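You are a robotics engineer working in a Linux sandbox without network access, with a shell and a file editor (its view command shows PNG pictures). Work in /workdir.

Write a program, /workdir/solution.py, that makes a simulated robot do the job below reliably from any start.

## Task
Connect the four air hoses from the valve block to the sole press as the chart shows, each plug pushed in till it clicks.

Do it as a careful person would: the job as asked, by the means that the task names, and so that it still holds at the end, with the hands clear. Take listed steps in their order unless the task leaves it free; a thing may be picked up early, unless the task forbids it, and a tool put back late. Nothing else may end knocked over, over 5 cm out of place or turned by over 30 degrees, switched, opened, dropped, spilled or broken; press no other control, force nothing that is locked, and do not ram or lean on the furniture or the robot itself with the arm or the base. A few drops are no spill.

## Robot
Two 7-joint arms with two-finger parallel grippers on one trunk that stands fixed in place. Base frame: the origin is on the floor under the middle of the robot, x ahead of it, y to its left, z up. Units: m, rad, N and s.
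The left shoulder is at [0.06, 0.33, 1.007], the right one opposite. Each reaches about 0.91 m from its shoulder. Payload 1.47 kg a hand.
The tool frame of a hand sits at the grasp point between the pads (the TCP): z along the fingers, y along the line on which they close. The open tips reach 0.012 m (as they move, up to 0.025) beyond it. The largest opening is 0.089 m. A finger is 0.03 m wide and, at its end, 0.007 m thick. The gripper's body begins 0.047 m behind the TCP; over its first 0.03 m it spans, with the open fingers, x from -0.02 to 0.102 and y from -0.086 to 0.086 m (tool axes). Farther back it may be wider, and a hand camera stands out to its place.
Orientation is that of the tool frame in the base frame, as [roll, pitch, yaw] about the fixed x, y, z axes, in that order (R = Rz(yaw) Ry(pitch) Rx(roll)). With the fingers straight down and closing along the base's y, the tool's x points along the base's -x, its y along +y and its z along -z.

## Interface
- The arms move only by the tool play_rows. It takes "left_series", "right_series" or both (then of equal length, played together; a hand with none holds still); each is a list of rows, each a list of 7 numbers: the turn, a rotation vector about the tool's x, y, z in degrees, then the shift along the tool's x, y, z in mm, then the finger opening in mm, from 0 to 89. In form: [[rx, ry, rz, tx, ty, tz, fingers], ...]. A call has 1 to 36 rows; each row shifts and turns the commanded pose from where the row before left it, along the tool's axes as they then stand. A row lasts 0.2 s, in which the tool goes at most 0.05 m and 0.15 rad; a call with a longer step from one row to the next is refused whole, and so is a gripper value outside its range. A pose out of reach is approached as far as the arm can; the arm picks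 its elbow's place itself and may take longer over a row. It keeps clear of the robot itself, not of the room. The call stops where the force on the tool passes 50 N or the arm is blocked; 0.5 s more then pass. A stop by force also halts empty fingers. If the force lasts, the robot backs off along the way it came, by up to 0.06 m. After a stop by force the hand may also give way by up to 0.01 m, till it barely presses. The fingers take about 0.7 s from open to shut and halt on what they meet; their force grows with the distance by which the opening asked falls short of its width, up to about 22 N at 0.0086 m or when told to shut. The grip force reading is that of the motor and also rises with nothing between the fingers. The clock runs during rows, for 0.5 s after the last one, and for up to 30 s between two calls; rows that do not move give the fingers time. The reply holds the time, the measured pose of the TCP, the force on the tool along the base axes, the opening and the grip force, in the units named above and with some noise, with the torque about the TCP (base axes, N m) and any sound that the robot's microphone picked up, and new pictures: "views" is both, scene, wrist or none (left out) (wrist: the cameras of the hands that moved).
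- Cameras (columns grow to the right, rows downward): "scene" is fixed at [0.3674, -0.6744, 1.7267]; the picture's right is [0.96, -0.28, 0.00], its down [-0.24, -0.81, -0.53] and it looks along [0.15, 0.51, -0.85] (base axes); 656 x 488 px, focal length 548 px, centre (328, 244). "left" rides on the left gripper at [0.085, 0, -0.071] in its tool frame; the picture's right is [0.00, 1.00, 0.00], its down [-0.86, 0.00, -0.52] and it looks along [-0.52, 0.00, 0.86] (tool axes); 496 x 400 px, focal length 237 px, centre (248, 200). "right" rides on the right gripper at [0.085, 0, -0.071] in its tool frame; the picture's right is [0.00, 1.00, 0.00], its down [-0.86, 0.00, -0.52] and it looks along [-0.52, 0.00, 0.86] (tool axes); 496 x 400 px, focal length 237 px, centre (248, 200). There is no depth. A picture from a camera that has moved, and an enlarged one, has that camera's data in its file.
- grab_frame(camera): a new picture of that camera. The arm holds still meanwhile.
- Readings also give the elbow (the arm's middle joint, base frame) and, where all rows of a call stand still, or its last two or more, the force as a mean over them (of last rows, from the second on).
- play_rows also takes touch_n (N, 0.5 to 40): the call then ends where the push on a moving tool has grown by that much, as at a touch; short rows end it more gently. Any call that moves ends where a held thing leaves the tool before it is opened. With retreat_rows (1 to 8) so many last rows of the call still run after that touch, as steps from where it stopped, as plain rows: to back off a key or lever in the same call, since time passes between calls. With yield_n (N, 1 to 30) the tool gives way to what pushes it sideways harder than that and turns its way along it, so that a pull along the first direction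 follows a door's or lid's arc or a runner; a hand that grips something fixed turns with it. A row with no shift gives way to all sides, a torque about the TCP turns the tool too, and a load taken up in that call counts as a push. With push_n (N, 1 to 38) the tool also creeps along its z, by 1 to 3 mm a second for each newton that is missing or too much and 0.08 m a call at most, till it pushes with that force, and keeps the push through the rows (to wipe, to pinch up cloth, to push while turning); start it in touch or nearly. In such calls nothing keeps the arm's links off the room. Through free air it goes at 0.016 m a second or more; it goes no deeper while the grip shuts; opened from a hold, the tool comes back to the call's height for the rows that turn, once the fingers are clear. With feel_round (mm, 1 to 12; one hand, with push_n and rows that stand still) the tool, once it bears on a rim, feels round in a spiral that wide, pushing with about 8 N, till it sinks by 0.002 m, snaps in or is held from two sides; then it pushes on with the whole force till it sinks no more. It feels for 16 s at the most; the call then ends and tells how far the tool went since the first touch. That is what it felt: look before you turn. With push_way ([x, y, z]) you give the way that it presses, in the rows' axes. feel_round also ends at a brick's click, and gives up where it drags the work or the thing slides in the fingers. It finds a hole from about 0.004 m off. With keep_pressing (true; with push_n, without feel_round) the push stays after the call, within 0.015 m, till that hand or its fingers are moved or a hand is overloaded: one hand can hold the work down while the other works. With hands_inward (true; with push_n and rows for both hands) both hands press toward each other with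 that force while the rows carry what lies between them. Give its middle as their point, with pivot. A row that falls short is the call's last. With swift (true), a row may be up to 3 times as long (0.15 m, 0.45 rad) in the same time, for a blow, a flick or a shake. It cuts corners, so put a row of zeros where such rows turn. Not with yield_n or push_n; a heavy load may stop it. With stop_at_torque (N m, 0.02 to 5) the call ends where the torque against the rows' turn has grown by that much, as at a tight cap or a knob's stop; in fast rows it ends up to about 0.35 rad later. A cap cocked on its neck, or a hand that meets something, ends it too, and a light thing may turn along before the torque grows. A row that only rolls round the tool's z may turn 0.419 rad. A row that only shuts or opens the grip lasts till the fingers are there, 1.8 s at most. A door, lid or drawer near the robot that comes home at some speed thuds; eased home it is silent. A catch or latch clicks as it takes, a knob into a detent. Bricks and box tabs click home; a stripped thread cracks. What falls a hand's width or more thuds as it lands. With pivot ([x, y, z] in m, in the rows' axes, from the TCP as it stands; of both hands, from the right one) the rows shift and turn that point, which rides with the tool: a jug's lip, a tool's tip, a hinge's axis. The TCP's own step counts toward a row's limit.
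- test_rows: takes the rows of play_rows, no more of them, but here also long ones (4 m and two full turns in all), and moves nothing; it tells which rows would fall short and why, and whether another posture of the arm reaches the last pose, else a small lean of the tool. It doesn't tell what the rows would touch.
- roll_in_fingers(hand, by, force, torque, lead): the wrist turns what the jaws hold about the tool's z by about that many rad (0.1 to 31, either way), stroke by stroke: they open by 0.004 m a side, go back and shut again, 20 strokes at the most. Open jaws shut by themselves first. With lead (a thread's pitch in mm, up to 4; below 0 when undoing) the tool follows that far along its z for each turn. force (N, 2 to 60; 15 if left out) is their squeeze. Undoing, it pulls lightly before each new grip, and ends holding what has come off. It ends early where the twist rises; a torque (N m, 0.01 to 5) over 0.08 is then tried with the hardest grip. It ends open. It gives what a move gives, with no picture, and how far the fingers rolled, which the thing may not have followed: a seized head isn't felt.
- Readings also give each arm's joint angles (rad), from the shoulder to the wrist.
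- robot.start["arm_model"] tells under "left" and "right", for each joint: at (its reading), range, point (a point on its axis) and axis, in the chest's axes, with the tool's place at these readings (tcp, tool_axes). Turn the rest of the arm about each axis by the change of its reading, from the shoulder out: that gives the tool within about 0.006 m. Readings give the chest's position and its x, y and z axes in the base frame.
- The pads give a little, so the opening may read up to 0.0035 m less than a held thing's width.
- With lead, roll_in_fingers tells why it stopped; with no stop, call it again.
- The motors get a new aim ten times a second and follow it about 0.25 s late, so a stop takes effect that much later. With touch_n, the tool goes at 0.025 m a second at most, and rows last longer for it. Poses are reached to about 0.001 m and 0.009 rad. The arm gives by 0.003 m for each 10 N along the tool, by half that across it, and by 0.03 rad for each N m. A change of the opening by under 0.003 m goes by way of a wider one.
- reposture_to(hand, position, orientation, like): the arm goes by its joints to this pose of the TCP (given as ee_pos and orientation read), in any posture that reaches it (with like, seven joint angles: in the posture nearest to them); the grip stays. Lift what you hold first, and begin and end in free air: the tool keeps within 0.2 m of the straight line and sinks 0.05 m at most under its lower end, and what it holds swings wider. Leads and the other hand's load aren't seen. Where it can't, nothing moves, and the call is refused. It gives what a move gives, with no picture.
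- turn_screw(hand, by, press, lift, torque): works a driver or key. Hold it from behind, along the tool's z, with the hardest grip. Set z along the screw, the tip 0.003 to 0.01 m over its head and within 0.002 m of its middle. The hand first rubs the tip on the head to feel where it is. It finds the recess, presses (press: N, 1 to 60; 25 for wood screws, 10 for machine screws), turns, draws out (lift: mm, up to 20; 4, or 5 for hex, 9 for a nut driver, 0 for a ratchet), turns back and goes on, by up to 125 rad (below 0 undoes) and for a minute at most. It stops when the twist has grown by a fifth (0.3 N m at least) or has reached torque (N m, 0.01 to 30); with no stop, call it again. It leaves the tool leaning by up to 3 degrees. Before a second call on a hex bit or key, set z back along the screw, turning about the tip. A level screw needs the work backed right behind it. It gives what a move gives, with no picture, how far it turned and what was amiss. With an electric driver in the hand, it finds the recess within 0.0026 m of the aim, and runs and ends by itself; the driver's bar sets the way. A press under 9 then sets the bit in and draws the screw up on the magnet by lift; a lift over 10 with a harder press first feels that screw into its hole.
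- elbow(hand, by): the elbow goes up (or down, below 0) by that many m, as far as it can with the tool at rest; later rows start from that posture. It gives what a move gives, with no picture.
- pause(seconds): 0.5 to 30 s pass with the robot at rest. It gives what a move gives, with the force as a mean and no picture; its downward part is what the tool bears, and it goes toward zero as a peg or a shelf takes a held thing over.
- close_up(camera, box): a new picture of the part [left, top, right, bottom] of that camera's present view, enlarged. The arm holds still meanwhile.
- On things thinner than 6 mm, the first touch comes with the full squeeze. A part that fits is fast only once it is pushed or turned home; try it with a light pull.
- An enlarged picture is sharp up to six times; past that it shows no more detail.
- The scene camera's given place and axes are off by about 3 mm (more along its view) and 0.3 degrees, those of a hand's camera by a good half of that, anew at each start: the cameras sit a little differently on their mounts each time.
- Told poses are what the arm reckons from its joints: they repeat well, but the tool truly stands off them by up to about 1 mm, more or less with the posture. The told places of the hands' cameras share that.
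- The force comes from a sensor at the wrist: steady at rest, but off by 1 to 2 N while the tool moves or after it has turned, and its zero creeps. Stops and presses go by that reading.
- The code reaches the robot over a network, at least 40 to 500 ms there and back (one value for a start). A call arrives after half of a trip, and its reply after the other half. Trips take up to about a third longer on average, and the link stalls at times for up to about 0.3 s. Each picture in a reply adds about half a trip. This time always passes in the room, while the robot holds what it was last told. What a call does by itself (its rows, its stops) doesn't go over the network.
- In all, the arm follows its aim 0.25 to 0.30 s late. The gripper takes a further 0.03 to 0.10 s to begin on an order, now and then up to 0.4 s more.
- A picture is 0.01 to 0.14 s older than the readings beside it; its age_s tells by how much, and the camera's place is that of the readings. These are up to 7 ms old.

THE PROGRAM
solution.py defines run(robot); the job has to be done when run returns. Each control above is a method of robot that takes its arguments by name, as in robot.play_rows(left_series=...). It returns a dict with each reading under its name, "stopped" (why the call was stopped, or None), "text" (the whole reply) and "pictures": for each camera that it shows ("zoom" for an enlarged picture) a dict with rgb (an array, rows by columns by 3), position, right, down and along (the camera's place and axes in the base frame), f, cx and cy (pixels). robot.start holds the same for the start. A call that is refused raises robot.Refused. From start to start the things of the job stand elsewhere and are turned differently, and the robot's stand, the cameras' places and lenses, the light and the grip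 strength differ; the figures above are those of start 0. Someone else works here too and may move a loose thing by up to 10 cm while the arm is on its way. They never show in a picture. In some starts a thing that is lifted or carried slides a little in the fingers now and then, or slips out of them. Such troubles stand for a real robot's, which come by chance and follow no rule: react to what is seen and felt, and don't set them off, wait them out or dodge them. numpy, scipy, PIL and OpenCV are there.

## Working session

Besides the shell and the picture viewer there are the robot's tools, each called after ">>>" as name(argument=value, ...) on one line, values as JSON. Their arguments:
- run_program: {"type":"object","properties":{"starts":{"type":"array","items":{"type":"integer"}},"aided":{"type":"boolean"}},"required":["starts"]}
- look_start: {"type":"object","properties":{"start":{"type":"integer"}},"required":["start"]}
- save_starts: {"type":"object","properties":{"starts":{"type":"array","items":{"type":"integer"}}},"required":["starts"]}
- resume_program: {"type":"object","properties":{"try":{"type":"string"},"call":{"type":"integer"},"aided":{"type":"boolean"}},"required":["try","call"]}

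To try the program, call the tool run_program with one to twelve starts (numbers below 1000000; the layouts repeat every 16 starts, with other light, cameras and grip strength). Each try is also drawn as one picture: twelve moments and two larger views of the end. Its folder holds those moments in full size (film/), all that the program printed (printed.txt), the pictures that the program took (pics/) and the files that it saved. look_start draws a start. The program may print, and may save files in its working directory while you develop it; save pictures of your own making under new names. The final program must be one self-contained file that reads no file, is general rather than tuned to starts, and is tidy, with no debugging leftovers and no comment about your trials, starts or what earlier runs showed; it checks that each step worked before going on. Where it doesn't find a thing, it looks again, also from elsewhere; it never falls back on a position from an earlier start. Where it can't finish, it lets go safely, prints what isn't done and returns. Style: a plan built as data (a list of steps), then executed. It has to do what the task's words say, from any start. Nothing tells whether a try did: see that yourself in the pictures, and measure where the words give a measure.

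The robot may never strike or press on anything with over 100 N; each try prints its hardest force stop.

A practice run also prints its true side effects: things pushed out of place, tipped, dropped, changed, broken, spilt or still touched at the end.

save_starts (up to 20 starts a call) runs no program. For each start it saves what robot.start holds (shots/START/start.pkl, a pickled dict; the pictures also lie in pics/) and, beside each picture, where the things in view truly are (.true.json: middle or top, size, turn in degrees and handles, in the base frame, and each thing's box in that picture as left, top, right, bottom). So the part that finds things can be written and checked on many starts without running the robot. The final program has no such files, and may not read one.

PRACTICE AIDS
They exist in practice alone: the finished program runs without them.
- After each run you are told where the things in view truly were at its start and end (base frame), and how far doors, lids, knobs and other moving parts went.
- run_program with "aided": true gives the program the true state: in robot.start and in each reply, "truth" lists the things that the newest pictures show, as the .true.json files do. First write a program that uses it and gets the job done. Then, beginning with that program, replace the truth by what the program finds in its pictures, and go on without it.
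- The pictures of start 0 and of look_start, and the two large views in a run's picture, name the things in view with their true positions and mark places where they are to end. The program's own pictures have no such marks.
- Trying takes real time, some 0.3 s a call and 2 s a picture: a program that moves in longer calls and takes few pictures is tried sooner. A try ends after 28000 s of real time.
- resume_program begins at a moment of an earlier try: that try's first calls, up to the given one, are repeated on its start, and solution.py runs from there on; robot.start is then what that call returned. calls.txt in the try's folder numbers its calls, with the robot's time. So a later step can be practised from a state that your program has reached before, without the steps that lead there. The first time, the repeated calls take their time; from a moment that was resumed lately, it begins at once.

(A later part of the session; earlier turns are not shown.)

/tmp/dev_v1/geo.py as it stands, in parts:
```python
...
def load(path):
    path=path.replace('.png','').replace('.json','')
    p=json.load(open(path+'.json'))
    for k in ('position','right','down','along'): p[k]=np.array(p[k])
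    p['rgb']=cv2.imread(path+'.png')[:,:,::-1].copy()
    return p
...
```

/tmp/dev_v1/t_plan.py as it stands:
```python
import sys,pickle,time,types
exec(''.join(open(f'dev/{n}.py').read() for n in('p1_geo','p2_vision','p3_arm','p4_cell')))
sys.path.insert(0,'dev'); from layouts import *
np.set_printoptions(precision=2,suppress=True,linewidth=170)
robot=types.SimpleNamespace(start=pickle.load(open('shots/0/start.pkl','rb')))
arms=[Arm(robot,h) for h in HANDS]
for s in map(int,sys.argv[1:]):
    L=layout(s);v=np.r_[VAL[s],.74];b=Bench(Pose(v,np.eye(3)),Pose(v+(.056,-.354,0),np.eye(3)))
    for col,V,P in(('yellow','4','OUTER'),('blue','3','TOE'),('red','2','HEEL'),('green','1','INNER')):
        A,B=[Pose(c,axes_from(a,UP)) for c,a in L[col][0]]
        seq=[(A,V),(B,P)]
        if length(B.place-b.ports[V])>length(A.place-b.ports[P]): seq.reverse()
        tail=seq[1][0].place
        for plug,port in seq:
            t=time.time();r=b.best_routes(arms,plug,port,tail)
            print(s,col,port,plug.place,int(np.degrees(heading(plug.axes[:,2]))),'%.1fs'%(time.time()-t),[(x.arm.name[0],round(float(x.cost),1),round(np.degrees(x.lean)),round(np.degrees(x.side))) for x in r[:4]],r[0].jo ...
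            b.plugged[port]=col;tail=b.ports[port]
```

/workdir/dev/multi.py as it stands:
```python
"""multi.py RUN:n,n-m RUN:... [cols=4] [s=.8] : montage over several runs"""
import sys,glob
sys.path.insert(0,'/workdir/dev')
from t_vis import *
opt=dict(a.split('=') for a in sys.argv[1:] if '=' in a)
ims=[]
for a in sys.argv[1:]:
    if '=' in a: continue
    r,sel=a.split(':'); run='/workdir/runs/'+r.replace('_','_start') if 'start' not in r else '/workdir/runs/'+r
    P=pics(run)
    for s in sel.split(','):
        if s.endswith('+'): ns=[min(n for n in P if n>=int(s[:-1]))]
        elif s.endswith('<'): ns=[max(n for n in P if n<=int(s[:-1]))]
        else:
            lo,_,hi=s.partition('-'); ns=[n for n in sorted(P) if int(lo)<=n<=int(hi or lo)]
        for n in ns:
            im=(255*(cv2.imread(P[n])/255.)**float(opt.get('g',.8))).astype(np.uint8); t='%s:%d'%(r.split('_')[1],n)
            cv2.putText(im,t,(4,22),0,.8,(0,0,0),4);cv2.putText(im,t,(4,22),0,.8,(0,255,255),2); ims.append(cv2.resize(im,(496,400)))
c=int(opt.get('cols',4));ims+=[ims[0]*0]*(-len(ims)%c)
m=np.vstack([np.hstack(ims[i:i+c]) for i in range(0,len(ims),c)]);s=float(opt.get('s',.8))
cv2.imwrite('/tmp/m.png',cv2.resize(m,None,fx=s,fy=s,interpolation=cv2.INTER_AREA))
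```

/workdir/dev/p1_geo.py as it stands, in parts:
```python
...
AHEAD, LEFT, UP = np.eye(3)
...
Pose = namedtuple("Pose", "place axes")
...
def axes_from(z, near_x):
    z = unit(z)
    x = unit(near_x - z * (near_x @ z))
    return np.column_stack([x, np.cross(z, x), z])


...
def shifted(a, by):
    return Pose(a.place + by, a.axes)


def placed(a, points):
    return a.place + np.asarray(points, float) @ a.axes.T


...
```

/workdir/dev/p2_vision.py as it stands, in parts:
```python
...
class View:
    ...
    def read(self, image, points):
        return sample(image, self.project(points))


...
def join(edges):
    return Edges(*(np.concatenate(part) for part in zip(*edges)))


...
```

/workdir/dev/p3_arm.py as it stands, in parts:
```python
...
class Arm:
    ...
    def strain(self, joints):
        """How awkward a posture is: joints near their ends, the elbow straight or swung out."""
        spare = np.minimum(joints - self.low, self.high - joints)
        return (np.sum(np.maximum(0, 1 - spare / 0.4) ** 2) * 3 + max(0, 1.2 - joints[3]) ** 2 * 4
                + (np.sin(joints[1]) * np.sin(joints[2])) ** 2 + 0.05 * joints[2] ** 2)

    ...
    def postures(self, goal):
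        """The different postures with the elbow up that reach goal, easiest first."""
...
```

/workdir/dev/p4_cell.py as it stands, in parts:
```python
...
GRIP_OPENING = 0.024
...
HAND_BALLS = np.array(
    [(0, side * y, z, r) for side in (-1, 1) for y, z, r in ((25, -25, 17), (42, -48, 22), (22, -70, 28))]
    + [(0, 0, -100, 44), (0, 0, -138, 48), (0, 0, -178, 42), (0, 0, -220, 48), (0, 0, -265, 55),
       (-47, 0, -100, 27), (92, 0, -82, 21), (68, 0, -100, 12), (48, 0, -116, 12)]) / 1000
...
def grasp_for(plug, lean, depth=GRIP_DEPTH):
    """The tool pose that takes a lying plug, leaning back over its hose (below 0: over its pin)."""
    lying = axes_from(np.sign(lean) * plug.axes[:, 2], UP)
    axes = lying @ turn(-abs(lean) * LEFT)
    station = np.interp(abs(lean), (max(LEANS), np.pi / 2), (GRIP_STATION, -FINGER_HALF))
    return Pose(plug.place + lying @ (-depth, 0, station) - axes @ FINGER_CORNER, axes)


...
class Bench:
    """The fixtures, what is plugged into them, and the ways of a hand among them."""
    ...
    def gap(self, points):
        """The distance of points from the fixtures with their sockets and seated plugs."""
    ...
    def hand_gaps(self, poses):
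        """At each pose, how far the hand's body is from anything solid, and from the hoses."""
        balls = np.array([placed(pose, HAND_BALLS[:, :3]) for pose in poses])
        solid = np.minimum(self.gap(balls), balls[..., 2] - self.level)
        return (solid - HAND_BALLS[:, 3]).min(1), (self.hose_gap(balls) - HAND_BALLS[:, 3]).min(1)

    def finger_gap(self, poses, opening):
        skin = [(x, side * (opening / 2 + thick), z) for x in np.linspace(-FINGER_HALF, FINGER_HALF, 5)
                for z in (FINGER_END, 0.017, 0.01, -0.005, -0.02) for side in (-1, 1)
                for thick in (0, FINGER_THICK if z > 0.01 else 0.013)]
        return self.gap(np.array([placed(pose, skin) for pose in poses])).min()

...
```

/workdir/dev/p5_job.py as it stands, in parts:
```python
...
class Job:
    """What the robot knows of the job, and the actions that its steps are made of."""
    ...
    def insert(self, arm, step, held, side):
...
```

View /tmp/m.png

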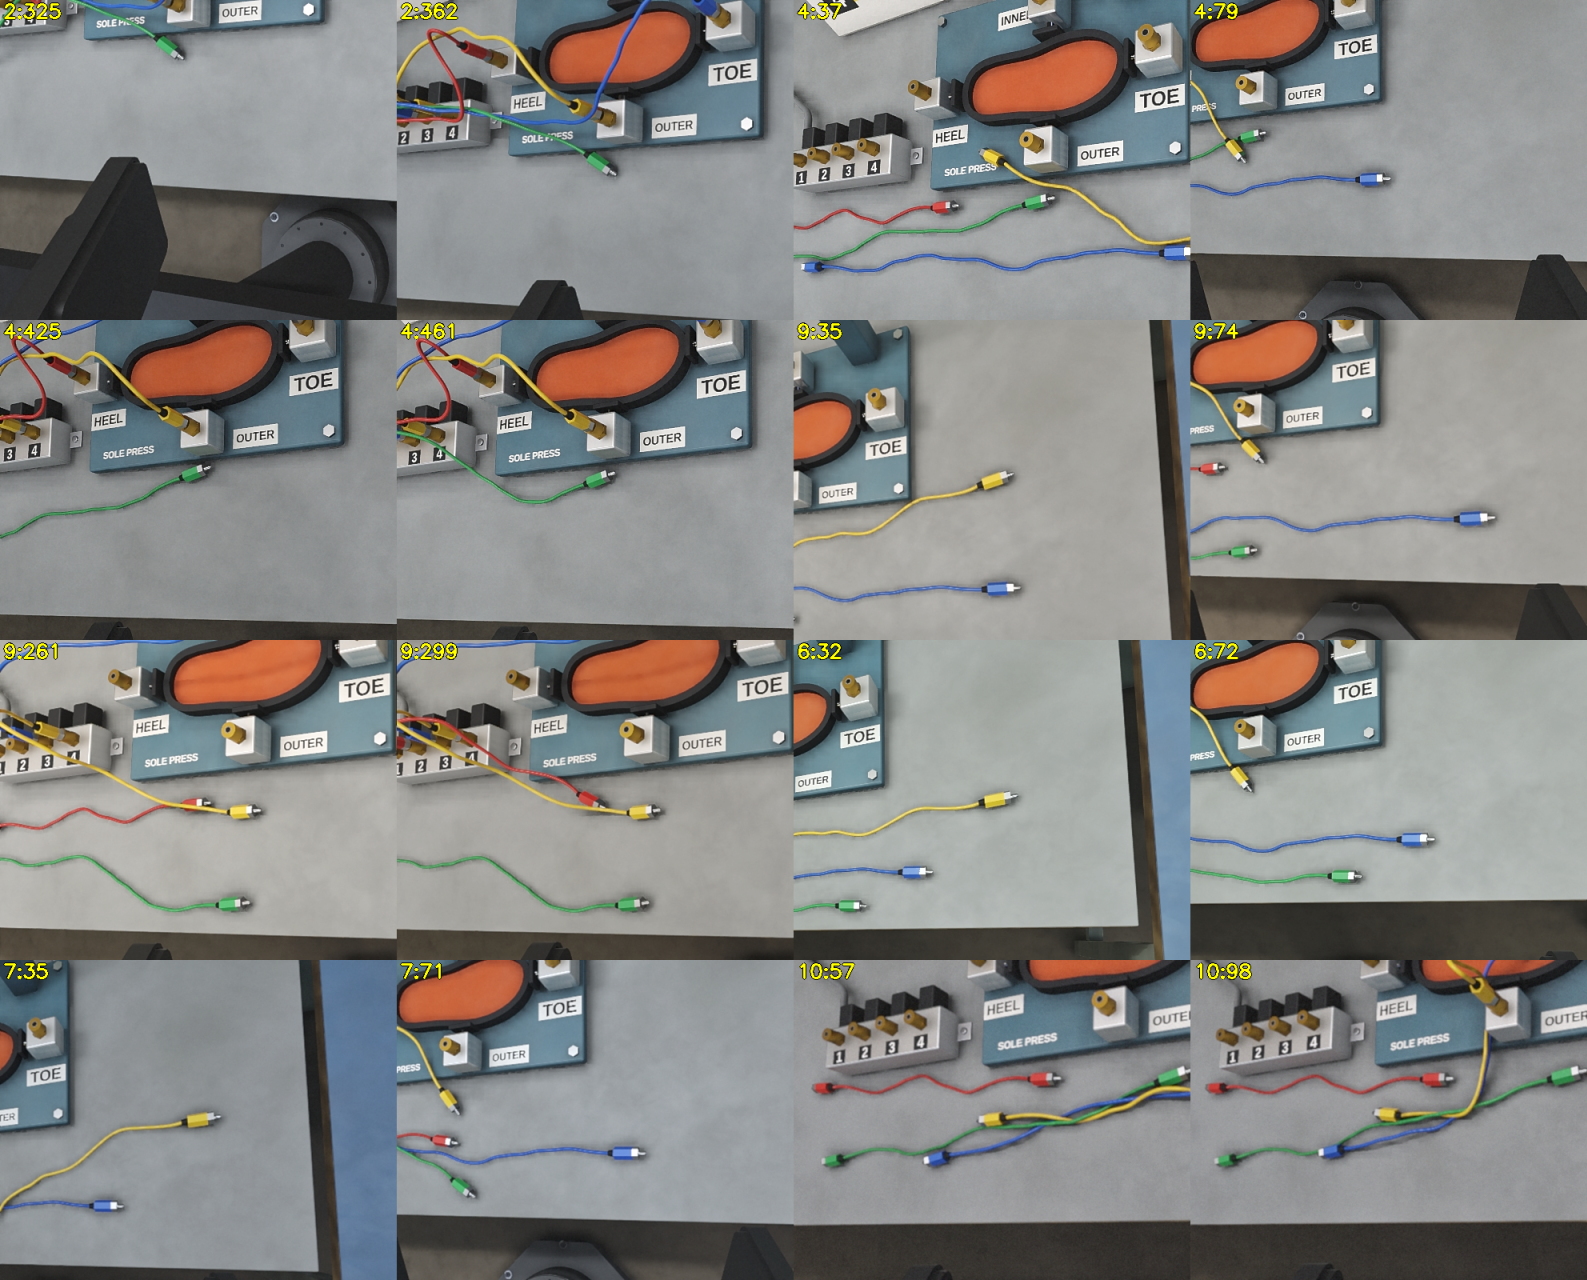

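```bash
cd /workdir && awk '/^#70 /{p=1} /^#187 /{p=0} p' runs/016_start9/printed.txt | grep -v "supports\|removals" | cut -c1-170; grep -h "pop\|thud" runs/016*/printed.txt | sed 's/the commanded.*got//' | cut -c1-200; cat dev/t_plan.py | head -30
```

```text
#70 t=96 STEP ('yellow', 'OUTER', '4')
  #74 t=96 find_plugs yellow -> [P([ 0.5296 -0.1116  0.7467] z=[-0.669 -0.743  0.   ] room 1.000)]
  #74 t=96 best_routes -> []
#74 t=96 STEP ('yellow', 'OUTER', '4')
  #77 t=100 measure_plug yellow -> P([ 0.5266 -0.1177  0.7556] z=[-0.721 -0.63  -0.288] room 1.000)
  #78 t=103 find_plugs yellow -> [P([ 0.5266 -0.1177  0.7556] z=[-0.721 -0.63  -0.288] room 1.000)]
  #78 t=103 best_routes -> []
  #79 t=103 rests -> [P([ 0.4485 -0.0815  0.7463] z=[-0.271 -0.963 -0.   ]), P([ 0.4885 -0.1114  0.7463] z=[-0.181 -0.983 -0.   ]), P([ 0.4685 -0.0814  0.7463] z=[-0.238 
  #79 t=103 lay_aside -> False
  #86 t=113 rests -> [P([0.4482 0.0385 0.7463] z=[-0.523 -0.852 -0.   ]), P([0.4483 0.0085 0.7463] z=[-0.428 -0.904 -0.   ]), P([0.4683 0.0086 0.7463] z=[-0.382 -0.924 -0
  #86 t=113 rests -> [P([0.4482 0.0385 0.7463] z=[-0.523 -0.852 -0.   ]), P([0.4483 0.0085 0.7463] z=[-0.428 -0.904 -0.   ]), P([0.4683 0.0086 0.7463] z=[-0.382 -0.924 -0
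  #86 t=113 rests -> [P([0.4482 0.0385 0.7463] z=[-0.523 -0.852 -0.   ]), P([0.4483 0.0085 0.7463] z=[-0.428 -0.904 -0.   ]), P([0.4683 0.0086 0.7463] z=[-0.382 -0.924 -0
   #92 play_rows stopped in row 14 (left hand): the force on the tool changed by as much as was asked; the commanded pose now lies on the row's line, as far along as the 
   #94 grip left 0 [ 0.5642 -0.0886  0.7826] w 0.0034 25.6 q [ 0.65  0.85  0.04  1.32 -0.    0.98 -1.91]
   #96 play_rows stopped in row 25 (left hand): the force on the tool changed by as much as was asked; the commanded pose now lies on the row's line, as far along as the 
  #96 t=151 lay_down -> None
  #96 t=151 draw_out -> None
   #97 grip left 0.024 [0.4486 0.0384 0.7655] w 0.0236 0.1 q [ 0.66  0.38 -0.02  2.19  0.08  0.56 -1.55]
#100 t=168 STEP ('yellow', 'OUTER', '4')
  #103 t=172 measure_plug yellow -> P([ 0.4226 -0.0022  0.75  ] z=[ 0.019 -1.     0.014] room 0.010)
  #104 t=176 find_plugs yellow -> [P([ 0.4226 -0.0022  0.75  ] z=[ 0.019 -1.     0.014] room 0.010)]
  #105 t=176 rests -> [P([ 0.4284 -0.0515  0.7463] z=[-0.344 -0.939 -0.   ]), P([ 0.4484 -0.0515  0.7463] z=[-0.309 -0.951 -0.   ]), P([ 0.4485 -0.0815  0.7463] z=[-0.271
  #108 t=182 measure_plug yellow -> P([ 0.4225 -0.002   0.7501] z=[ 0.02  -1.     0.007] room 0.010)
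  #110 t=184 measure_plug yellow -> P([ 0.4225 -0.0018  0.7482] z=[ 0.023 -0.996  0.091] room 0.010)
   #115 grip right 0 [0.4225 0.0001 0.7699] w 0.0148 26.0 q [ 0.74  0.41  0.01  2.12 -0.06  0.65 -0.8 ]
   #117 play_rows stopped in row 24 (right hand): the force on the tool changed by as much as was asked; the commanded pose now lies on the row's line, as far along as th
  #117 t=204 lay_down -> None
  #117 t=204 lay_aside -> True
   #118 grip right 0.024 [ 0.429  -0.0518  0.7735] w 0.0236 0.1 q [ 0.65  0.3  -0.01  2.3   0.05  0.51 -0.62]
#121 t=220 STEP ('yellow', 'OUTER', '4')
  #124 t=224 measure_plug yellow -> P([ 0.4261 -0.0551  0.7526] z=[-0.066 -0.988 -0.137] room 0.010)
  #125 t=227 find_plugs yellow -> [P([ 0.4261 -0.0551  0.7526] z=[-0.066 -0.988 -0.137] room 0.010)]
  #126 t=227 rests -> [P([ 0.4485 -0.0815  0.7463] z=[-0.271 -0.963 -0.   ]), P([ 0.4285 -0.0815  0.7463] z=[-0.302 -0.953 -0.   ]), P([ 0.4685 -0.0814  0.7463] z=[-0.238
  #129 t=234 measure_plug yellow -> P([ 0.4272 -0.0554  0.7515] z=[-0.066 -0.989 -0.131] room 0.009)
  #131 t=236 measure_plug yellow -> P([ 0.4266 -0.0544  0.7498] z=[-0.063 -0.985 -0.159] room 0.009)
   #137 grip right 0 [ 0.4266 -0.058   0.7711] w 0.016 26.1 q [0.56 0.28 0.06 2.36 0.18 0.43 2.08]
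   #139 play_rows stopped in row 25 (right hand): the force on the tool changed by as much as was asked; the commanded pose now lies on the row's line, as far along as th
  #139 t=257 lay_down -> None
  #139 t=257 lay_aside -> True
   #140 grip right 0.024 [ 0.4482 -0.0822  0.7695] w 0.0236 0.1 q [ 0.59  0.33 -0.01  2.26 -0.04  0.58  2.45]
#143 t=276 STEP ('yellow', 'OUTER', '4')
  #146 t=279 measure_plug yellow -> P([ 0.4453 -0.0835  0.749 ] z=[-0.112 -0.993  0.02 ] room 0.011)
  #147 t=282 find_plugs yellow -> [P([ 0.4453 -0.0835  0.749 ] z=[-0.112 -0.993  0.02 ] room 0.011)]
  #148 t=282 rests -> [P([ 0.4885 -0.1114  0.7463] z=[-0.181 -0.983 -0.   ]), P([ 0.4685 -0.1114  0.7463] z=[-0.211 -0.978 -0.   ]), P([ 0.4683 -0.0214  0.7463] z=[-0.319
  #151 t=290 measure_plug yellow -> P([ 0.447  -0.0808  0.7504] z=[-0.111 -0.993  0.03 ] room 0.011)
  #153 t=292 measure_plug yellow -> P([ 0.4472 -0.0804  0.7491] z=[-0.108 -0.994 -0.002] room 0.012)
   #159 grip left 0 [ 0.4491 -0.0817  0.7754] w 0.0099 25.7 q [ 0.83  0.58 -0.    1.81 -0.03  0.76  2.3 ]
   #160 play_rows stopped in row 1 (left hand): the held thing left the tool; the commanded pose is now the measured one  []
  #161 t=303 lay_down -> None
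  #161 t=303 lay_aside -> True
   #162 grip left 0.024 [ 0.4469 -0.0792  0.779 ] w 0.0239 0.0 q [ 0.81  0.56  0.    1.84 -0.01  0.74  2.28]
#165 t=321 STEP ('yellow', 'OUTER', '4')
  #168 t=324 measure_plug yellow -> P([ 0.4504 -0.0871  0.7486] z=[-0.01  -1.     0.024] room 0.017)
  #169 t=327 find_plugs yellow -> [P([ 0.4504 -0.0871  0.7486] z=[-0.01  -1.     0.024] room 0.017)]
  #170 t=327 rests -> [P([ 0.4885 -0.1114  0.7463] z=[-0.181 -0.983 -0.   ]), P([ 0.4683 -0.0214  0.7463] z=[-0.319 -0.948 -0.   ]), P([ 0.4685 -0.0814  0.7463] z=[-0.238
  #173 t=335 measure_plug yellow -> P([ 0.4522 -0.0844  0.7499] z=[-0.009 -1.     0.027] room 0.017)
  #175 t=337 measure_plug yellow -> P([ 0.452  -0.0842  0.7487] z=[-0.007 -1.     0.001] room 0.017)
   #181 grip left 0 [ 0.453  -0.0855  0.7713] w 0.0152 25.4 q [ 0.83  0.61 -0.01  1.78 -0.02  0.78  2.41]
   #183 play_rows stopped in row 24 (left hand): the force on the tool changed by as much as was asked; the commanded pose now lies on the row's line, as far along as the
  #183 t=358 lay_down -> None
  #183 t=358 lay_aside -> True
   #184 grip left 0.024 [ 0.4884 -0.1115  0.7716] w 0.0243 0.0 q [ 0.8   0.74  0.    1.56 -0.04  0.87  2.22]
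   #482 play_rows stopped in row 3 (left hand): the force on the tool changed by as much as was asked;  HEARD pop []
   #540 play_rows stopped in row 2 (left hand): the force on the tool changed by as much as was asked;  HEARD pop []
   #975 play_rows None HEARD thud []
   #476 play_rows None HEARD pop []
import sys,pickle,time,types
exec(''.join(open(f'dev/{n}.py').read() for n in('p1_geo','p2_vision','p3_arm','p4_cell','p5_job')))
sys.path.insert(0,'dev'); from layouts import *
np.set_printoptions(precision=2,suppress=True,linewidth=170)
robot=types.SimpleNamespace(start=pickle.load(open('shots/0/start.pkl','rb')))
job=Job(robot);arms=job.arms
for s in map(int,sys.argv[1:]):
    L=layout(s);v=np.r_[VAL[s],.74];b=job.bench=Bench(Pose(v,np.eye(3)),Pose(v+(.056,-.354,0),np.eye(3)))
    for col,V,P in(('yellow','4','OUTER'),('blue','3','TOE'),('red','2','HEEL'),('green','1','INNER')):
        A,B=[Pose(c,axes_from(a,UP)) for c,a in L[col][0]]
        seq=[(A,V),(B,P)]
        if job.disturbance(Step(col,V,P),[A,B])>job.disturbance(Step(col,P,V),[A,B]): seq.reverse()
        tail=seq[1][0].place
        for i in range(2):
            plug,port=seq[i]
            t=time.time();r=b.best_routes(arms,plug,port,tail);via=b.detour(plug.place,b.ports[port],tail)
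            if via: d=unit((tail-via[0])*(1,1,0));seq[1]=(Pose(via[0]+d*length(tail-plug.place),axes_from(d,UP)),seq[1][1])
            if not r: r=b.removals(arms,plug,b.rests(plug,tail,plug.place-tail,np.zeros((0,3))))
            print(s,col,port,plug.place,int(np.degrees(heading(plug.axes[:,2]))),*via,'%.1fs'%(time.time()-t),[(x.arm.name[0],round(float(x.cost),1),round(np.degrees(x.lean)),x.side and round(np.degrees(x.side))) for x in r[:2]])
            b.plugged[port]=col;tail=b.ports[port]
```

```bash
cd /workdir && (awk '/^#79 /{p=1} /^#120 /{p=0} /^#461 /{p=1} /^#510 /{p=0} p' runs/016_start4/printed.txt; echo; awk '/^#362 /{p=1} /^#496 /{p=0} p' runs/016_start2/printed.txt; echo;  awk '/^#72 /{p=1} /^#115 /{p=0} p' runs/016_start6/printed.txt) | grep -v "supports\|rests\|lay_\|find_pl\|grip .* 0.024\|removals -> \[\]" | sed 's/: the force.*//' | cut -c1-110; python dev/multi.py 016_4:85-95,99-101,467-472 016_2:368-373,389-391,413-415,437-439,462-464 016_6:78-88,94-96 cols=6 s=.55
```

```text
#79 t=141 STEP ('yellow', 'OUTER', '4')
  #82 t=148 measure_plug yellow -> P([ 0.497  -0.0829  0.7507] z=[-0.765 -0.632 -0.123] room 0.017)
  #84 t=152 removals -> [R(right c-1.5 l-88 s0), R(left c-1.5 l88 s0), R(left c-1.5 l-88 s0), R(right c-1.2 l-
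  #87 t=161 measure_plug yellow -> P([ 0.4977 -0.083   0.7508] z=[-0.764 -0.632 -0.129] room 0.018)
  #89 t=163 measure_plug yellow -> P([ 0.4977 -0.0834  0.7493] z=[-0.764 -0.631 -0.132] room 0.022)
   #94 grip right 0 [ 0.4968 -0.0841  0.7804] w 0.0 21.9 q [ 0.48  0.33  0.03  2.29  0.07  0.35 -0.25]
Setback: the right fingers shut on nothing.
#98 t=190 STEP ('yellow', 'OUTER', '4')
  #101 t=194 measure_plug yellow -> P([ 0.4964 -0.0833  0.7519] z=[-0.822 -0.536 -0.189] room 0.021)
  #103 t=198 removals -> [R(right c-1.5 l-88 s0), R(left c-1.5 l88 s0), R(left c-1.5 l-88 s0), R(right c-1.2 l
  #106 t=207 measure_plug yellow -> P([ 0.4971 -0.0834  0.7508] z=[-0.825 -0.539 -0.169] room 0.021)
  #108 t=209 measure_plug yellow -> P([ 0.497  -0.0838  0.7503] z=[-0.821 -0.536 -0.197] room 0.021)
   #114 grip right 0 [ 0.4937 -0.0854  0.7715] w 0.016 28.5 q [ 0.46  0.33  0.05  2.35 -0.    0.22 -0.08]
#461 t=911 STEP ('green', 'INNER', '1')
  #464 t=915 measure_plug green -> P([ 0.5251 -0.1044  0.7473] z=[ 0.239 -0.971  0.023] room 1.000)
  #465 t=919 best_routes -> []
  #473 t=936 removals -> [R(right c-0.7 l-88 s0), R(left c-0.7 l-88 s0), R(right c-0.6 l50 s0), R(left c-0.5 l
   #481 grip right 0 [ 0.5182 -0.0566  0.7703] w 0.0 21.5 q [ 0.52  0.49  0.01  1.99  0.04  0.65 -1.34]
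Setback: the right fingers shut on nothing.
#485 t=978 STEP ('green', 'INNER', '1')
  #488 t=982 measure_plug green -> P([ 0.5255 -0.1048  0.7474] z=[ 0.208 -0.978  0.013] room 1.000)
  #489 t=986 best_routes -> []
  #497 t=1001 removals -> [R(right c-0.9 l-88 s0), R(left c-0.9 l-88 s0), R(right c-0.9 l50 s0), R(left c-0.8 
   #504 grip right 0 [ 0.5152 -0.0431  0.7657] w 0.0036 28.0 q [ 0.53  0.52  0.03  1.97  0.03  0.65 -1.36]
  #506 t=1040 draw_out -> None

#362 t=640 STEP ('green', 'INNER', '1')
  #365 t=644 measure_plug green -> P([ 0.4792 -0.0421  0.7537] z=[-0.573 -0.744 -0.344] room 1.000)
  #366 t=647 best_routes -> []
  #374 t=658 removals -> [R(left c-1.5 l-88 s0), R(left c-1.5 l88 s0), R(left c-1.2 l-88 s0), R(left c-1.2 l88
   #382 grip left 0 [0.5328 0.2347 0.9192] w 0.0035 27.8 q [ 0.09  0.11  0.12  2.05 -0.06  1.    1.93]
  #384 t=693 draw_out -> None
#388 t=706 STEP ('green', 'INNER', '1')
  #391 t=710 measure_plug green -> P([ 0.4828 -0.0434  0.7551] z=[-0.524 -0.801 -0.29 ] room 1.000)
  #392 t=713 best_routes -> []
  #400 t=726 removals -> [R(left c-0.6 l-88 s0), R(right c-0.6 l-88 s0), R(left c-0.5 l88 s0), R(right c-0.5 l
   #408 grip left 0 [ 0.4825 -0.0393  0.7828] w 0.0 22.4 q [ 0.71  0.55  0.02  1.84 -0.07  0.76  2.01]
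Setback: the left fingers shut on nothing.
#412 t=768 STEP ('green', 'INNER', '1')
  #415 t=772 measure_plug green -> P([ 0.4834 -0.0449  0.7549] z=[-0.519 -0.801 -0.298] room 1.000)
  #416 t=775 best_routes -> []
  #424 t=788 removals -> [R(left c-0.6 l-88 s0), R(right c-0.6 l-88 s0), R(left c-0.5 l88 s0), R(right c-0.5 l
   #432 grip left 0 [ 0.4825 -0.041   0.783 ] w 0.0 22.4 q [ 0.73  0.56 -0.    1.83 -0.05  0.77  2.  ]
Setback: the left fingers shut on nothing.
#436 t=830 STEP ('green', 'INNER', '1')
  #439 t=833 measure_plug green -> P([ 0.4834 -0.0446  0.7545] z=[-0.519 -0.8   -0.301] room 1.000)
  #440 t=837 best_routes -> []
  #448 t=849 removals -> [R(left c-1.5 l-88 s0), R(left c-1.5 l88 s0), R(left c-1.2 l-88 s0), R(left c-1.2 l88
   #455 grip left 0 [0.5054 0.2402 0.9298] w 0.0035 27.9 q [ 0.11 -0.    0.1   2.16 -0.03  1.    1.89]
  #457 t=881 draw_out -> None
#461 t=894 STEP ('green', 'INNER', '1')
  #464 t=897 measure_plug green -> P([ 0.4827 -0.0445  0.755 ] z=[-0.552 -0.776 -0.305] room 1.000)
  #465 t=901 best_routes -> []
  #473 t=913 removals -> [R(left c-1.5 l-88 s0), R(left c-1.5 l88 s0), R(left c-1.2 l-88 s0), R(left c-1.2 l88
   #481 grip left 0 [0.5084 0.2381 0.9262] w 0.0035 28.0 q [ 0.11  0.02  0.1   2.13 -0.02  1.01  2.25]
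  #483 t=947 draw_out -> None
   #487 REFUSED reposture_to it found no way there; nothing moved
   #490 REFUSED reposture_to it found no way there; nothing moved
  #496 t=986 inspect -> None

#72 t=123 STEP ('yellow', 'OUTER', '4')
  #75 t=129 measure_plug yellow -> P([ 0.5748 -0.0948  0.7558] z=[-0.781 -0.555 -0.288] room 1.000)
  #76 t=133 best_routes -> []
  #77 t=133 removals -> [R(right c-1.5 l-88 s0), R(left c-1.4 l-88 s0), R(left c-1.4 l88 s0), R(right c-1.2 l-
  #80 t=140 measure_plug yellow -> P([ 0.576  -0.0959  0.7531] z=[-0.784 -0.561 -0.265] room 1.000)
  #82 t=142 measure_plug yellow -> P([ 0.5763 -0.0958  0.7529] z=[-0.778 -0.556 -0.293] room 1.000)
   #87 grip right 0 [ 0.5722 -0.0991  0.7782] w 0.013 28.3 q [ 0.34  0.45  0.09  2.18  0.17  0.18 -0.37]
#93 t=173 STEP ('yellow', 'OUTER', '4')
  #96 t=177 measure_plug yellow -> P([ 0.5694 -0.0891  0.7553] z=[-0.857 -0.437 -0.272] room 1.000)
  #97 t=180 best_routes -> []
  #98 t=180 removals -> [R(left c-1.5 l-88 s0), R(right c-1.5 l-88 s0), R(left c-1.5 l88 s0), R(left c-1.2 l-8
  #101 t=188 measure_plug yellow -> P([ 0.5711 -0.0893  0.7546] z=[-0.86  -0.441 -0.255] room 1.000)
  #103 t=191 measure_plug yellow -> P([ 0.5713 -0.0896  0.7538] z=[-0.853 -0.437 -0.285] room 1.000)
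   #109 grip left 0 [ 0.5665 -0.092   0.7704] w 0.0158 27.9 q [ 0.83  0.82 -0.08  1.46 -0.36  0.8   1.49]
```

View /tmp/m.png

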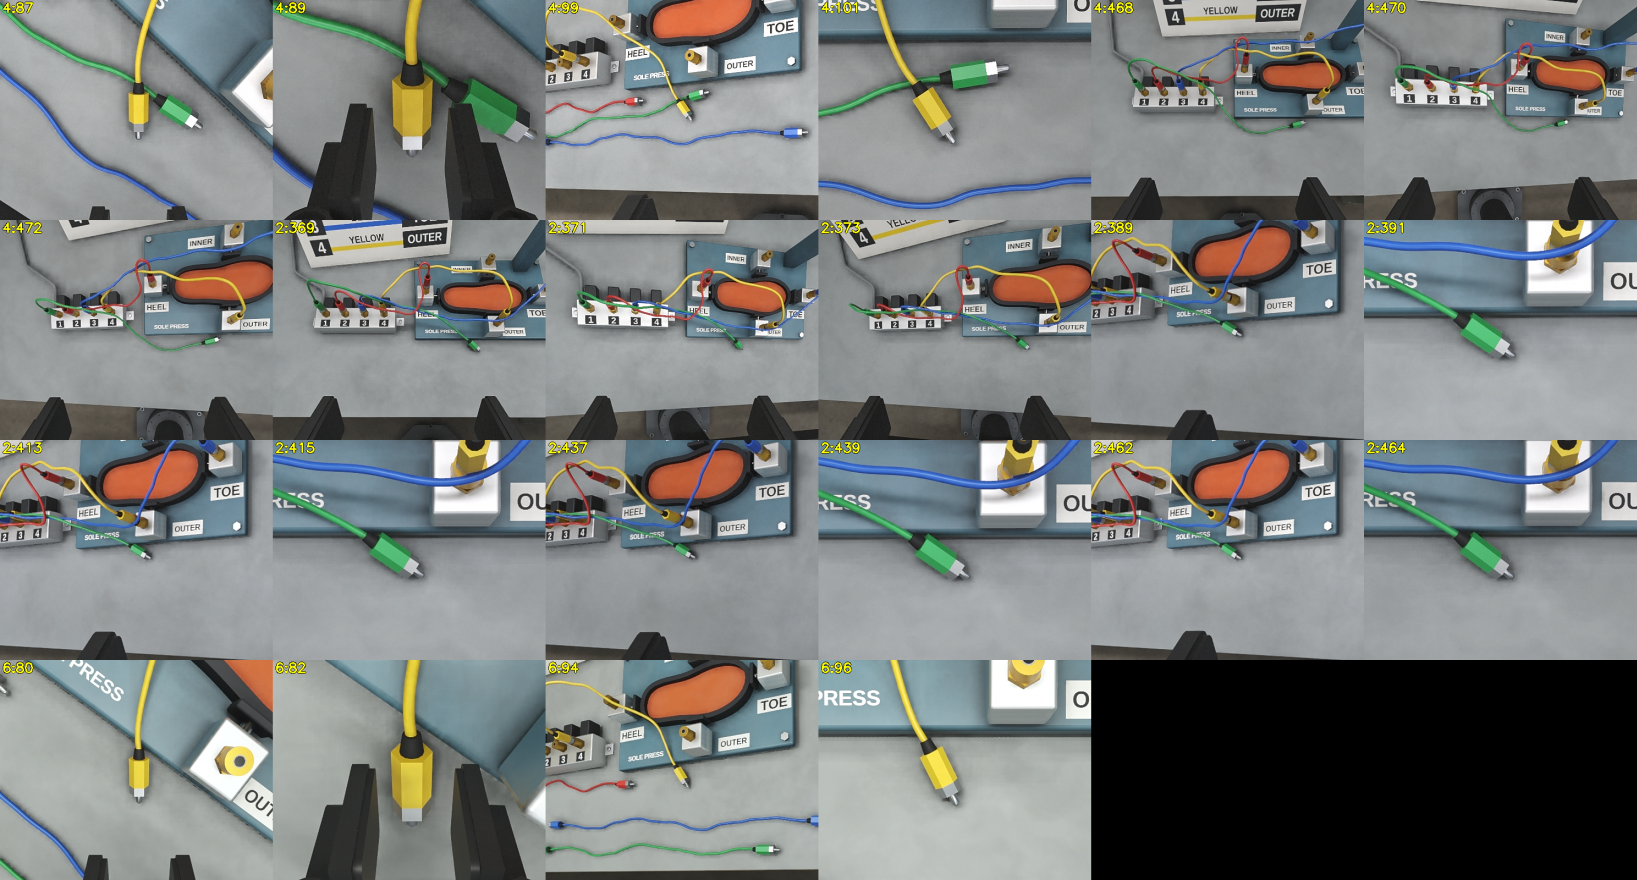

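```bash
cd /workdir && grep -B2 -E "#(481|94) grip" runs/016_start4/printed.txt | cut -c1-90; grep -B2 -E "#(87|109) grip" runs/016_start6/printed.txt | cut -c1-90;  grep -B2 -E "#(408) grip" runs/016_start2/printed.txt | cut -c1-90; cat > dev/t_case.py <<'E'
import sys,pickle,time,types
exec(''.join(open(f'dev/{n}.py').read() for n in('p1_geo','p2_vision','p3_arm','p4_cell','p5_job')))
sys.path.insert(0,'dev'); from layouts import *
np.set_printoptions(precision=3,suppress=True,linewidth=170)
robot=types.SimpleNamespace(start=pickle.load(open('shots/0/start.pkl','rb')))
job=Job(robot);arms=job.arms
ALL={'1':'green','2':'red','3':'blue','4':'yellow','HEEL':'red','TOE':'blue','OUTER':'yellow'}
CASES=[(2,(.4828,-.0434,.755),(-.524,-.801,-.29),ALL,'INNER','1'),(4,(.5251,-.1044,.7473),(.239,-.971,0),ALL,'INNER','1'),(9,(.5266,-.1177,.7556),(-.721,-.63,-.288),{'4':'yellow'},'OUTER','4'),
(6,(.5763,-.0958,.7529),(-.778,-.556,-.293),{'4':'yellow'},'OUTER','4'),(6,(.5713,-.0896,.7538),(-.853,-.437,-.285),{'4':'yellow'},'OUTER','4'),(7,(.5175,-.0965,.7476),(-.809,-.588,0),{'4':'yellow'},'OUTER','4')]
def cases():
  for s,p,z,pl,port,mate in CASES:
    v=np.r_[VAL[s],.74];b=job.bench=Bench(Pose(v,np.eye(3)),Pose(v+(.056,-.354,0),np.eye(3)));b.plugged=pl
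    yield s,b,Pose(np.array(p),axes_from(z,UP)),port,b.ports[mate]
if __name__=='__main__':
  for s,b,plug,port,tail in cases():
    print(s,plug.place-b.ports['OUTER'])
    for lean in (38,45,53,70,88,-88,-70,-50,-35):
        g=grasp_for(plug,np.radians(lean));way=[shifted(g,r*UP) for r in(.004,.015,.04,.08)]
        balls=placed(way[0],HAND_BALLS[:,:3]);gg=np.minimum(b.gap(balls),balls[:,2]-b.level)-HAND_BALLS[:,3]
        print('  ',lean,'fing %.1f hand %.1f ball %d soft %.1f'%(1e3*b.finger_gap(way,GRIP_OPENING),1e3*gg.min(),gg.argmin(),1e3*b.hand_gaps(way)[1].min()),[[round(float(a.strain(q)),1) for q in a.postures(g)] for a in arms])
E
OMP_NUM_THREADS=1 python dev/t_case.py
```

```text
  #89 t=163 measure_plug yellow -> P([ 0.4977 -0.0834  0.7493] z=[-0.764 -0.631 -0.132] ro
   #92 play_rows stopped in row 10 (right hand): the force on the tool changed by as much 
   #94 grip right 0 [ 0.4968 -0.0841  0.7804] w 0.0 21.9 q [ 0.48  0.33  0.03  2.29  0.07 
--
  #473 t=936 removals -> [R(right c-0.7 l-88 s0), R(left c-0.7 l-88 s0), R(right c-0.6 l50
   #479 play_rows stopped in row 10 (right hand): the force on the tool changed by as much
   #481 grip right 0 [ 0.5182 -0.0566  0.7703] w 0.0 21.5 q [ 0.52  0.49  0.01  1.99  0.04
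  #82 t=142 measure_plug yellow -> P([ 0.5763 -0.0958  0.7529] z=[-0.778 -0.556 -0.293] ro
   #85 play_rows stopped in row 10 (right hand): the force on the tool changed by as much 
   #87 grip right 0 [ 0.5722 -0.0991  0.7782] w 0.013 28.3 q [ 0.34  0.45  0.09  2.18  0.1
--
     supports [0.73, 0.73, 0.68, 0.73, 0.73, 0.73, 0.77, 0.77, 0.77, 0.38, 0.37, 0.32, 0.4
  #103 t=191 measure_plug yellow -> P([ 0.5713 -0.0896  0.7538] z=[-0.853 -0.437 -0.285] r
   #109 grip left 0 [ 0.5665 -0.092   0.7704] w 0.0158 27.9 q [ 0.83  0.82 -0.08  1.46 -0.
  #400 t=726 removals -> [R(left c-0.6 l-88 s0), R(right c-0.6 l-88 s0), R(left c-0.5 l88 
   #406 play_rows stopped in row 14 (left hand): the force on the tool changed by as much 
   #408 grip left 0 [ 0.4825 -0.0393  0.7828] w 0.0 22.4 q [ 0.71  0.55  0.02  1.84 -0.07 
2 [-0.037  0.047 -0.057]
   38 fing 0.4 hand 12.2 ball 0 soft -27.6 [[0.0, 0.8], [0.9]]
   45 fing 0.4 hand 8.4 ball 0 soft -21.7 [[0.0, 0.5], [0.9]]
   53 fing 0.4 hand 1.9 ball 1 soft -14.4 [[0.0], [0.7]]
   70 fing 2.8 hand -9.9 ball 1 soft -8.2 [[0.0], [0.2]]
   88 fing 0.0 hand -18.1 ball 1 soft -5.9 [[0.0], [0.0, 2.5]]
   -88 fing 0.0 hand -16.4 ball 4 soft -5.6 [[0.0], [0.0, 0.1, 0.1, 2.6]]
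   -70 fing 0.0 hand -8.8 ball 4 soft 0.1 [[0.0, 0.9], [0.0, 0.0, 0.6, 2.5]]
   -50 fing 2.1 hand -4.3 ball 3 soft 10.9 [[0.0], [0.0, 2.1, 2.5]]
   -35 fing 2.1 hand -5.3 ball 4 soft 20.9 [[0.1], [0.4, 3.6]]
4 [-0.045  0.036 -0.065]
   38 fing 0.0 hand 18.8 ball 0 soft 4.1 [[0.0, 0.8, 3.1], [0.0]]
   45 fing 0.0 hand 22.1 ball 0 soft 1.4 [[0.0, 0.4, 0.4, 3.1], [0.0]]
   53 fing 0.0 hand 20.6 ball 0 soft -2.1 [[0.1, 0.1, 0.5, 2.6], [0.0, 0.9]]
   70 fing 0.0 hand 14.5 ball 0 soft -5.4 [[0.0, 1.0, 1.6], [0.0]]
   88 fing 0.0 hand 7.0 ball 0 soft -10.5 [[0.0], [0.0]]
   -88 fing 0.0 hand 4.1 ball 6 soft -11.0 [[0.0], [0.0, 0.6]]
   -70 fing 0.0 hand -14.0 ball 5 soft -13.8 [[0.6], [0.0]]
   -50 fing 0.0 hand -23.6 ball 5 soft -16.2 [[], [0.0, 1.0]]
   -35 fing 0.0 hand -22.0 ball 4 soft -12.0 [[], [0.0, 0.0, 0.7]]
9 [-0.043  0.022 -0.056]
   38 fing 0.0 hand -12.8 ball 1 soft 944.1 [[0.0, 0.8], [1.5]]
   45 fing 0.0 hand -9.8 ball 1 soft 943.4 [[0.0], [1.5]]
   53 fing 0.0 hand -7.5 ball 1 soft 941.7 [[0.0], [1.4]]
   70 fing 0.6 hand -1.5 ball 1 soft 940.2 [[0.0], [0.8]]
   88 fing 0.0 hand 3.1 ball 0 soft 934.9 [[0.0], [0.0, 2.4]]
   -88 fing 0.0 hand 3.8 ball 3 soft 934.0 [[0.0], [0.0, 0.1, 0.1, 3.4]]
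   -70 fing 0.0 hand 8.4 ball 3 soft 930.5 [[0.0, 0.9], [0.0, 0.0, 0.3, 0.3, 2.9]]
   -50 fing 0.0 hand 12.0 ball 3 soft 902.7 [[0.1, 0.8], [0.0, 0.7, 1.1, 2.4, 3.0]]
   -35 fing 0.0 hand -3.6 ball 11 soft 873.1 [[0.3, 1.2], [0.8, 0.8]]
6 [-0.044  0.044 -0.059]
   38 fing 5.4 hand -2.4 ball 1 soft 969.7 [[1.5, 2.2], [3.3]]
   45 fing 6.1 hand -5.4 ball 1 soft 968.3 [[0.5], [2.2]]
   53 fing 6.3 hand -7.5 ball 1 soft 966.0 [[0.1], [2.1]]
   70 fing 0.7 hand -1.4 ball 1 soft 963.7 [[0.0], [1.7, 2.5]]
   88 fing 1.3 hand 4.3 ball 0 soft 953.2 [[0.0], [0.5, 2.4]]
   -88 fing 2.4 hand 5.2 ball 3 soft 956.9 [[0.0], [0.0, 0.2]]
   -70 fing 3.8 hand 10.8 ball 3 soft 950.3 [[0.0, 0.9], [0.0, 0.0, 0.1, 0.2, 4.1]]
   -50 fing 1.6 hand 15.8 ball 3 soft 914.8 [[0.1, 1.0], [0.1, 0.3, 1.0, 3.2]]
   -35 fing 1.6 hand -6.9 ball 11 soft 885.1 [[0.1, 2.3], [0.2, 1.0, 2.6, 2.8]]
6 [-0.049  0.05  -0.058]
   38 fing 11.3 hand -2.5 ball 1 soft 969.7 [[], [3.9]]
   45 fing 12.2 hand -4.0 ball 1 soft 968.0 [[1.0], [2.3]]
   53 fing 13.1 hand -1.8 ball 1 soft 965.4 [[0.2], [2.0, 2.4]]
   70 fing 7.0 hand 7.4 ball 1 soft 962.7 [[0.0], [2.3, 2.3]]
   88 fing 4.0 hand 13.0 ball 0 soft 944.9 [[0.0], [2.3, 2.3]]
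   -88 fing 5.3 hand 14.0 ball 3 soft 955.5 [[0.0], [0.0, 0.4]]
   -70 fing 9.0 hand 20.2 ball 3 soft 942.6 [[0.0, 0.6], [0.0, 0.0, 0.0, 0.1]]
   -50 fing 8.8 hand 25.9 ball 3 soft 906.0 [[0.1, 1.0], [0.0, 3.5]]
   -35 fing 8.8 hand -5.0 ball 11 soft 875.5 [[0.1], [0.4]]
7 [-0.053  0.043 -0.064]
   38 fing 4.7 hand -1.0 ball 1 soft 931.7 [[0.4], []]
   45 fing 6.3 hand -0.2 ball 1 soft 932.3 [[0.1, 1.1], [3.0]]
   53 fing 8.1 hand -3.5 ball 1 soft 932.1 [[0.0, 0.9], [2.3]]
   70 fing 7.7 hand -7.2 ball 1 soft 932.0 [[0.0], [2.3]]
   88 fing 2.7 hand -2.1 ball 1 soft 927.8 [[0.0], [2.1, 2.4]]
   -88 fing 1.1 hand 0.2 ball 4 soft 927.2 [[0.0], [0.0, 0.4]]
   -70 fing 1.8 hand 8.6 ball 3 soft 925.8 [[0.0], [0.0, 0.0, 0.2]]
   -50 fing 4.0 hand 15.2 ball 3 soft 915.0 [[0.0, 1.0], [0.0, 0.1, 0.1, 0.2, 4.6]]
   -35 fing 7.5 hand 24.0 ball 11 soft 884.9 [[0.1, 0.9], [0.1, 2.2, 3.7]]
```

```bash
cd /workdir && for d in runs/015_start{0,1,4,5} runs/016_start{2,3,8}; do echo $d; grep -E "find_plugs yellow|STEP \('yellow|find_fixture" $d/printed.txt | sed 's/room.\{6\}//g; s/  */ /g' | sed -n '2p;4,11p' | cut -c1-150; done; cat dev/layouts.py | head -30
```

```text
runs/015_start0
 #19 t=28 find_fixture -> P([ 0.7095 -0.1899 0.7404] z=[0. 0. 1.])
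#33 t=40 STEP ('yellow', '4', 'OUTER')
 #35 t=40 find_plugs yellow -> [P([ 0.507 -0.0625 0.7472] z=[0.035 0.999 0. ]), P([ 0.5388 -0.4732 0.7472] z=[ 0.105 -0.995 0. ])]
#70 t=102 STEP ('yellow', 'OUTER', '4')
 #73 t=102 find_plugs yellow -> [P([ 0.5702 -0.2012 0.7472] z=[-0.438 -0.899 0. ])]
#73 t=102 STEP ('yellow', 'OUTER', '4')
 #77 t=110 find_plugs yellow -> [P([ 0.5659 -0.2078 0.7532] z=[-0.428 -0.893 -0.137])]
#94 t=159 STEP ('yellow', 'OUTER', '4')
 #98 t=166 find_plugs yellow -> [P([ 0.5169 -0.1895 0.7512] z=[-0.294 -0.956 0. ])]
runs/015_start1
 #15 t=24 find_fixture -> P([ 0.7101 -0.2412 0.7402] z=[0. 0. 1.])
#29 t=33 STEP ('yellow', '4', 'OUTER')
 #31 t=33 find_plugs yellow -> [P([ 0.5103 -0.009 0.7482] z=[0.174 0.985 0. ]), P([ 0.5113 -0.4077 0.7482] z=[ 0.035 -0.999 0. ])]
#70 t=104 STEP ('yellow', 'OUTER', '4')
 #71 t=104 find_plugs yellow -> [P([ 0.5408 -0.247 0.7482] z=[-0.5 -0.866 0. ])]
#71 t=104 STEP ('yellow', 'OUTER', '4')
 #76 t=109 find_plugs yellow -> [P([ 0.5376 -0.2502 0.7498] z=[-0.539 -0.841 0.041])]
#94 t=161 STEP ('yellow', 'OUTER', '4')
 #98 t=168 find_plugs yellow -> [P([ 0.5081 -0.2226 0.7498] z=[-0.252 -0.967 0.033])]
runs/015_start4
 #19 t=36 find_fixture -> P([ 0.6584 -0.1397 0.7399] z=[0. 0. 1.])
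#36 t=60 STEP ('yellow', '4', 'OUTER')
 #41 t=73 find_plugs yellow -> [P([ 0.5715 -0.0546 0.7646] z=[0.458 0.889 0.003]), P([ 0.4398 -0.4316 0.748 ] z=[-0.105 -0.995 0. ])]
#74 t=144 STEP ('yellow', 'OUTER', '4')
 #77 t=144 find_plugs yellow -> [P([ 0.487 -0.1517 0.748 ] z=[-0.309 -0.951 0. ])]
#77 t=144 STEP ('yellow', 'OUTER', '4')
 #81 t=154 find_plugs yellow -> [P([ 0.4832 -0.1409 0.7484] z=[-0.297 -0.955 0.005])]
runs/015_start5
 #15 t=26 find_fixture -> P([ 0.6089 -0.0392 0.7404] z=[0. 0. 1.])
#29 t=38 STEP ('yellow', '4', 'OUTER')
 #31 t=38 find_plugs yellow -> [P([0.4859 0.2009 0.7472] z=[0.242 0.97 0. ]), P([ 0.4422 -0.1962 0.7472] z=[-0.105 -0.995 0. ])]
#66 t=104 STEP ('yellow', 'OUTER', '4')
 #67 t=104 find_plugs yellow -> [P([ 0.4654 -0.0543 0.7472] z=[-0.309 -0.951 0. ])]
#67 t=104 STEP ('yellow', 'OUTER', '4')
 #71 t=112 find_plugs yellow -> [P([ 0.4623 -0.0608 0.7501] z=[-0.41 -0.906 -0.101])]
#89 t=163 STEP ('yellow', 'OUTER', '4')
 #93 t=170 find_plugs yellow -> [P([ 0.4186 -0.0433 0.7484] z=[-0.615 -0.788 0.01 ])]
runs/016_start2
 #21 t=32 find_fixture -> P([ 0.6113 -0.0906 0.7407] z=[0. 0. 1.])
#35 t=42 STEP ('yellow', '4', 'OUTER')
 #37 t=42 find_plugs yellow -> [P([ 0.4047 -0.0127 0.7479] z=[-0.035 0.999 0. ] ), P([ 0.4242 -0.4215 0.7479] z=[ 0.035 -0.999 0. ] )]
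#37 t=42 STEP ('yellow', '4', 'OUTER')
 #45 t=65 find_plugs yellow -> [P([ 0.4038 -0.0159 0.7497] z=[-0.048 0.999 0.004] ), P([ 0.4239 -0.4223 0.7494] z=[ 0.047 -0.999 0.013] )]
#63 t=113 STEP ('yellow', '4', 'OUTER')
 #71 t=132 find_plugs yellow -> [P([ 0.4418 -0.0303 0.7497] z=[0.023 1. 0.015] ), P([ 0.4242 -0.433 0.749 ] z=[ 0.09 -0.996 0.014] )]
#107 t=197 STEP ('yellow', 'OUTER', '4')
 #109 t=197 find_plugs yellow -> [P([ 0.4345 -0.0757 0.7479] z=[-0.719 -0.695 0. ] )]
runs/016_start3
 #15 t=22 find_fixture -> P([ 0.7091 -0.0408 0.7404] z=[0. 0. 1.])
#27 t=32 STEP ('yellow', 'OUTER', '4')
 #29 t=32 find_plugs yellow -> [P([ 0.5668 -0.1789 0.7483] z=[ 0.035 -0.999 0. ] ), P([0.5774 0.2231 0.7483] z=[0.105 0.995 0. ] )]
#64 t=93 STEP ('yellow', '4', 'OUTER')
 #65 t=93 find_plugs yellow -> [P([0.5854 0.2305 0.7483] z=[-0.5 0.866 0. ] )]
#65 t=93 STEP ('yellow', '4', 'OUTER')
 #69 t=98 find_plugs yellow -> [P([0.5831 0.2352 0.7519] z=[-0.574 0.818 0.022] )]
#85 t=151 STEP ('yellow', '4', 'OUTER')
 #89 t=158 find_plugs yellow -> [P([0.5092 0.0259 0.7519] z=[-0.716 -0.698 0.022] )]
runs/016_start8
 #15 t=23 find_fixture -> P([ 0.7105 -0.1894 0.7411] z=[0. 0. 1.])
#30 t=34 STEP ('yellow', 'OUTER', '4')
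 #32 t=34 find_plugs yellow -> [P([ 0.5391 -0.0118 0.7486] z=[0.035 0.999 0. ] ), P([ 0.5237 -0.4222 0.7486] z=[-0.035 -0.999 0. ] )]
#66 t=95 STEP ('yellow', '4', 'OUTER')
 #67 t=95 find_plugs yellow -> [P([0.5321 0.0081 0.7486] z=[0.035 0.999 0. ] )]
import json,numpy as np
VAL={0:(.654,.164),1:(.654,.114),2:(.554,.264),3:(.654,.314),4:(.604,.214),5:(.554,.314),6:(.654,.214),7:(.604,.214),8:(.654,.164),9:(.604,.214),10:(.654,.114),11:(.654,.264),12:(.604,.264),13:(.604,.314),14:(.604,.114),15:(.604,.164)}
def layout(s):
    T={}
    for c in('scene','left','right'):
        t=json.load(open(f'/workdir/shots/{s}/pics/000_{c}.true.json'));t=t if isinstance(t,list) else t['things']
        for x in t: T[(x['name'],tuple(x['centre']))]=x
    out={}
    for col in('green','red','blue','yellow'):
        h=[x for x in T.values() if x['name']==col+' air hose'][0];E=np.array(h['corners'])
        ps=[]
        for x in T.values():
            if x['name']==col+' hose plug':
                c=np.array(x['centre']);e=E[:2][np.argmin(np.linalg.norm(E[:2]-c,axis=1))];a=c-e;a/=np.linalg.norm(a);ps.append((c-.0045*a,a))
        out[col]=(sorted(ps,key=lambda p:-p[0][1]),h)
    return out
if __name__=='__main__':
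    print(layout(0)['green'][1])
    for s in range(16):
        L=layout(s);v=np.array(VAL[s]);p=v+(.056,-.354);row=[]
        for col,vy,pp in(('yellow',-.075,(-.09,0)),('blue',-.025,(0,-.143)),('red',.025,(0,.173)),('green',.075,(.09,0))):
            (A,_),(B,_)=L[col][0];A=A[:2];B=B[:2];d=np.linalg.norm(A-B);V=v+(0,vy);P=p+pp;n=np.linalg.norm
            row.append('%s AV%4d BP%4d AP%4d BV%4d'%(col[0],*[100*(x-d) for x in(n(B-V),n(A-P),n(B-P),n(A-V))]))
        print('%2d'%s,' | '.join(row))
```

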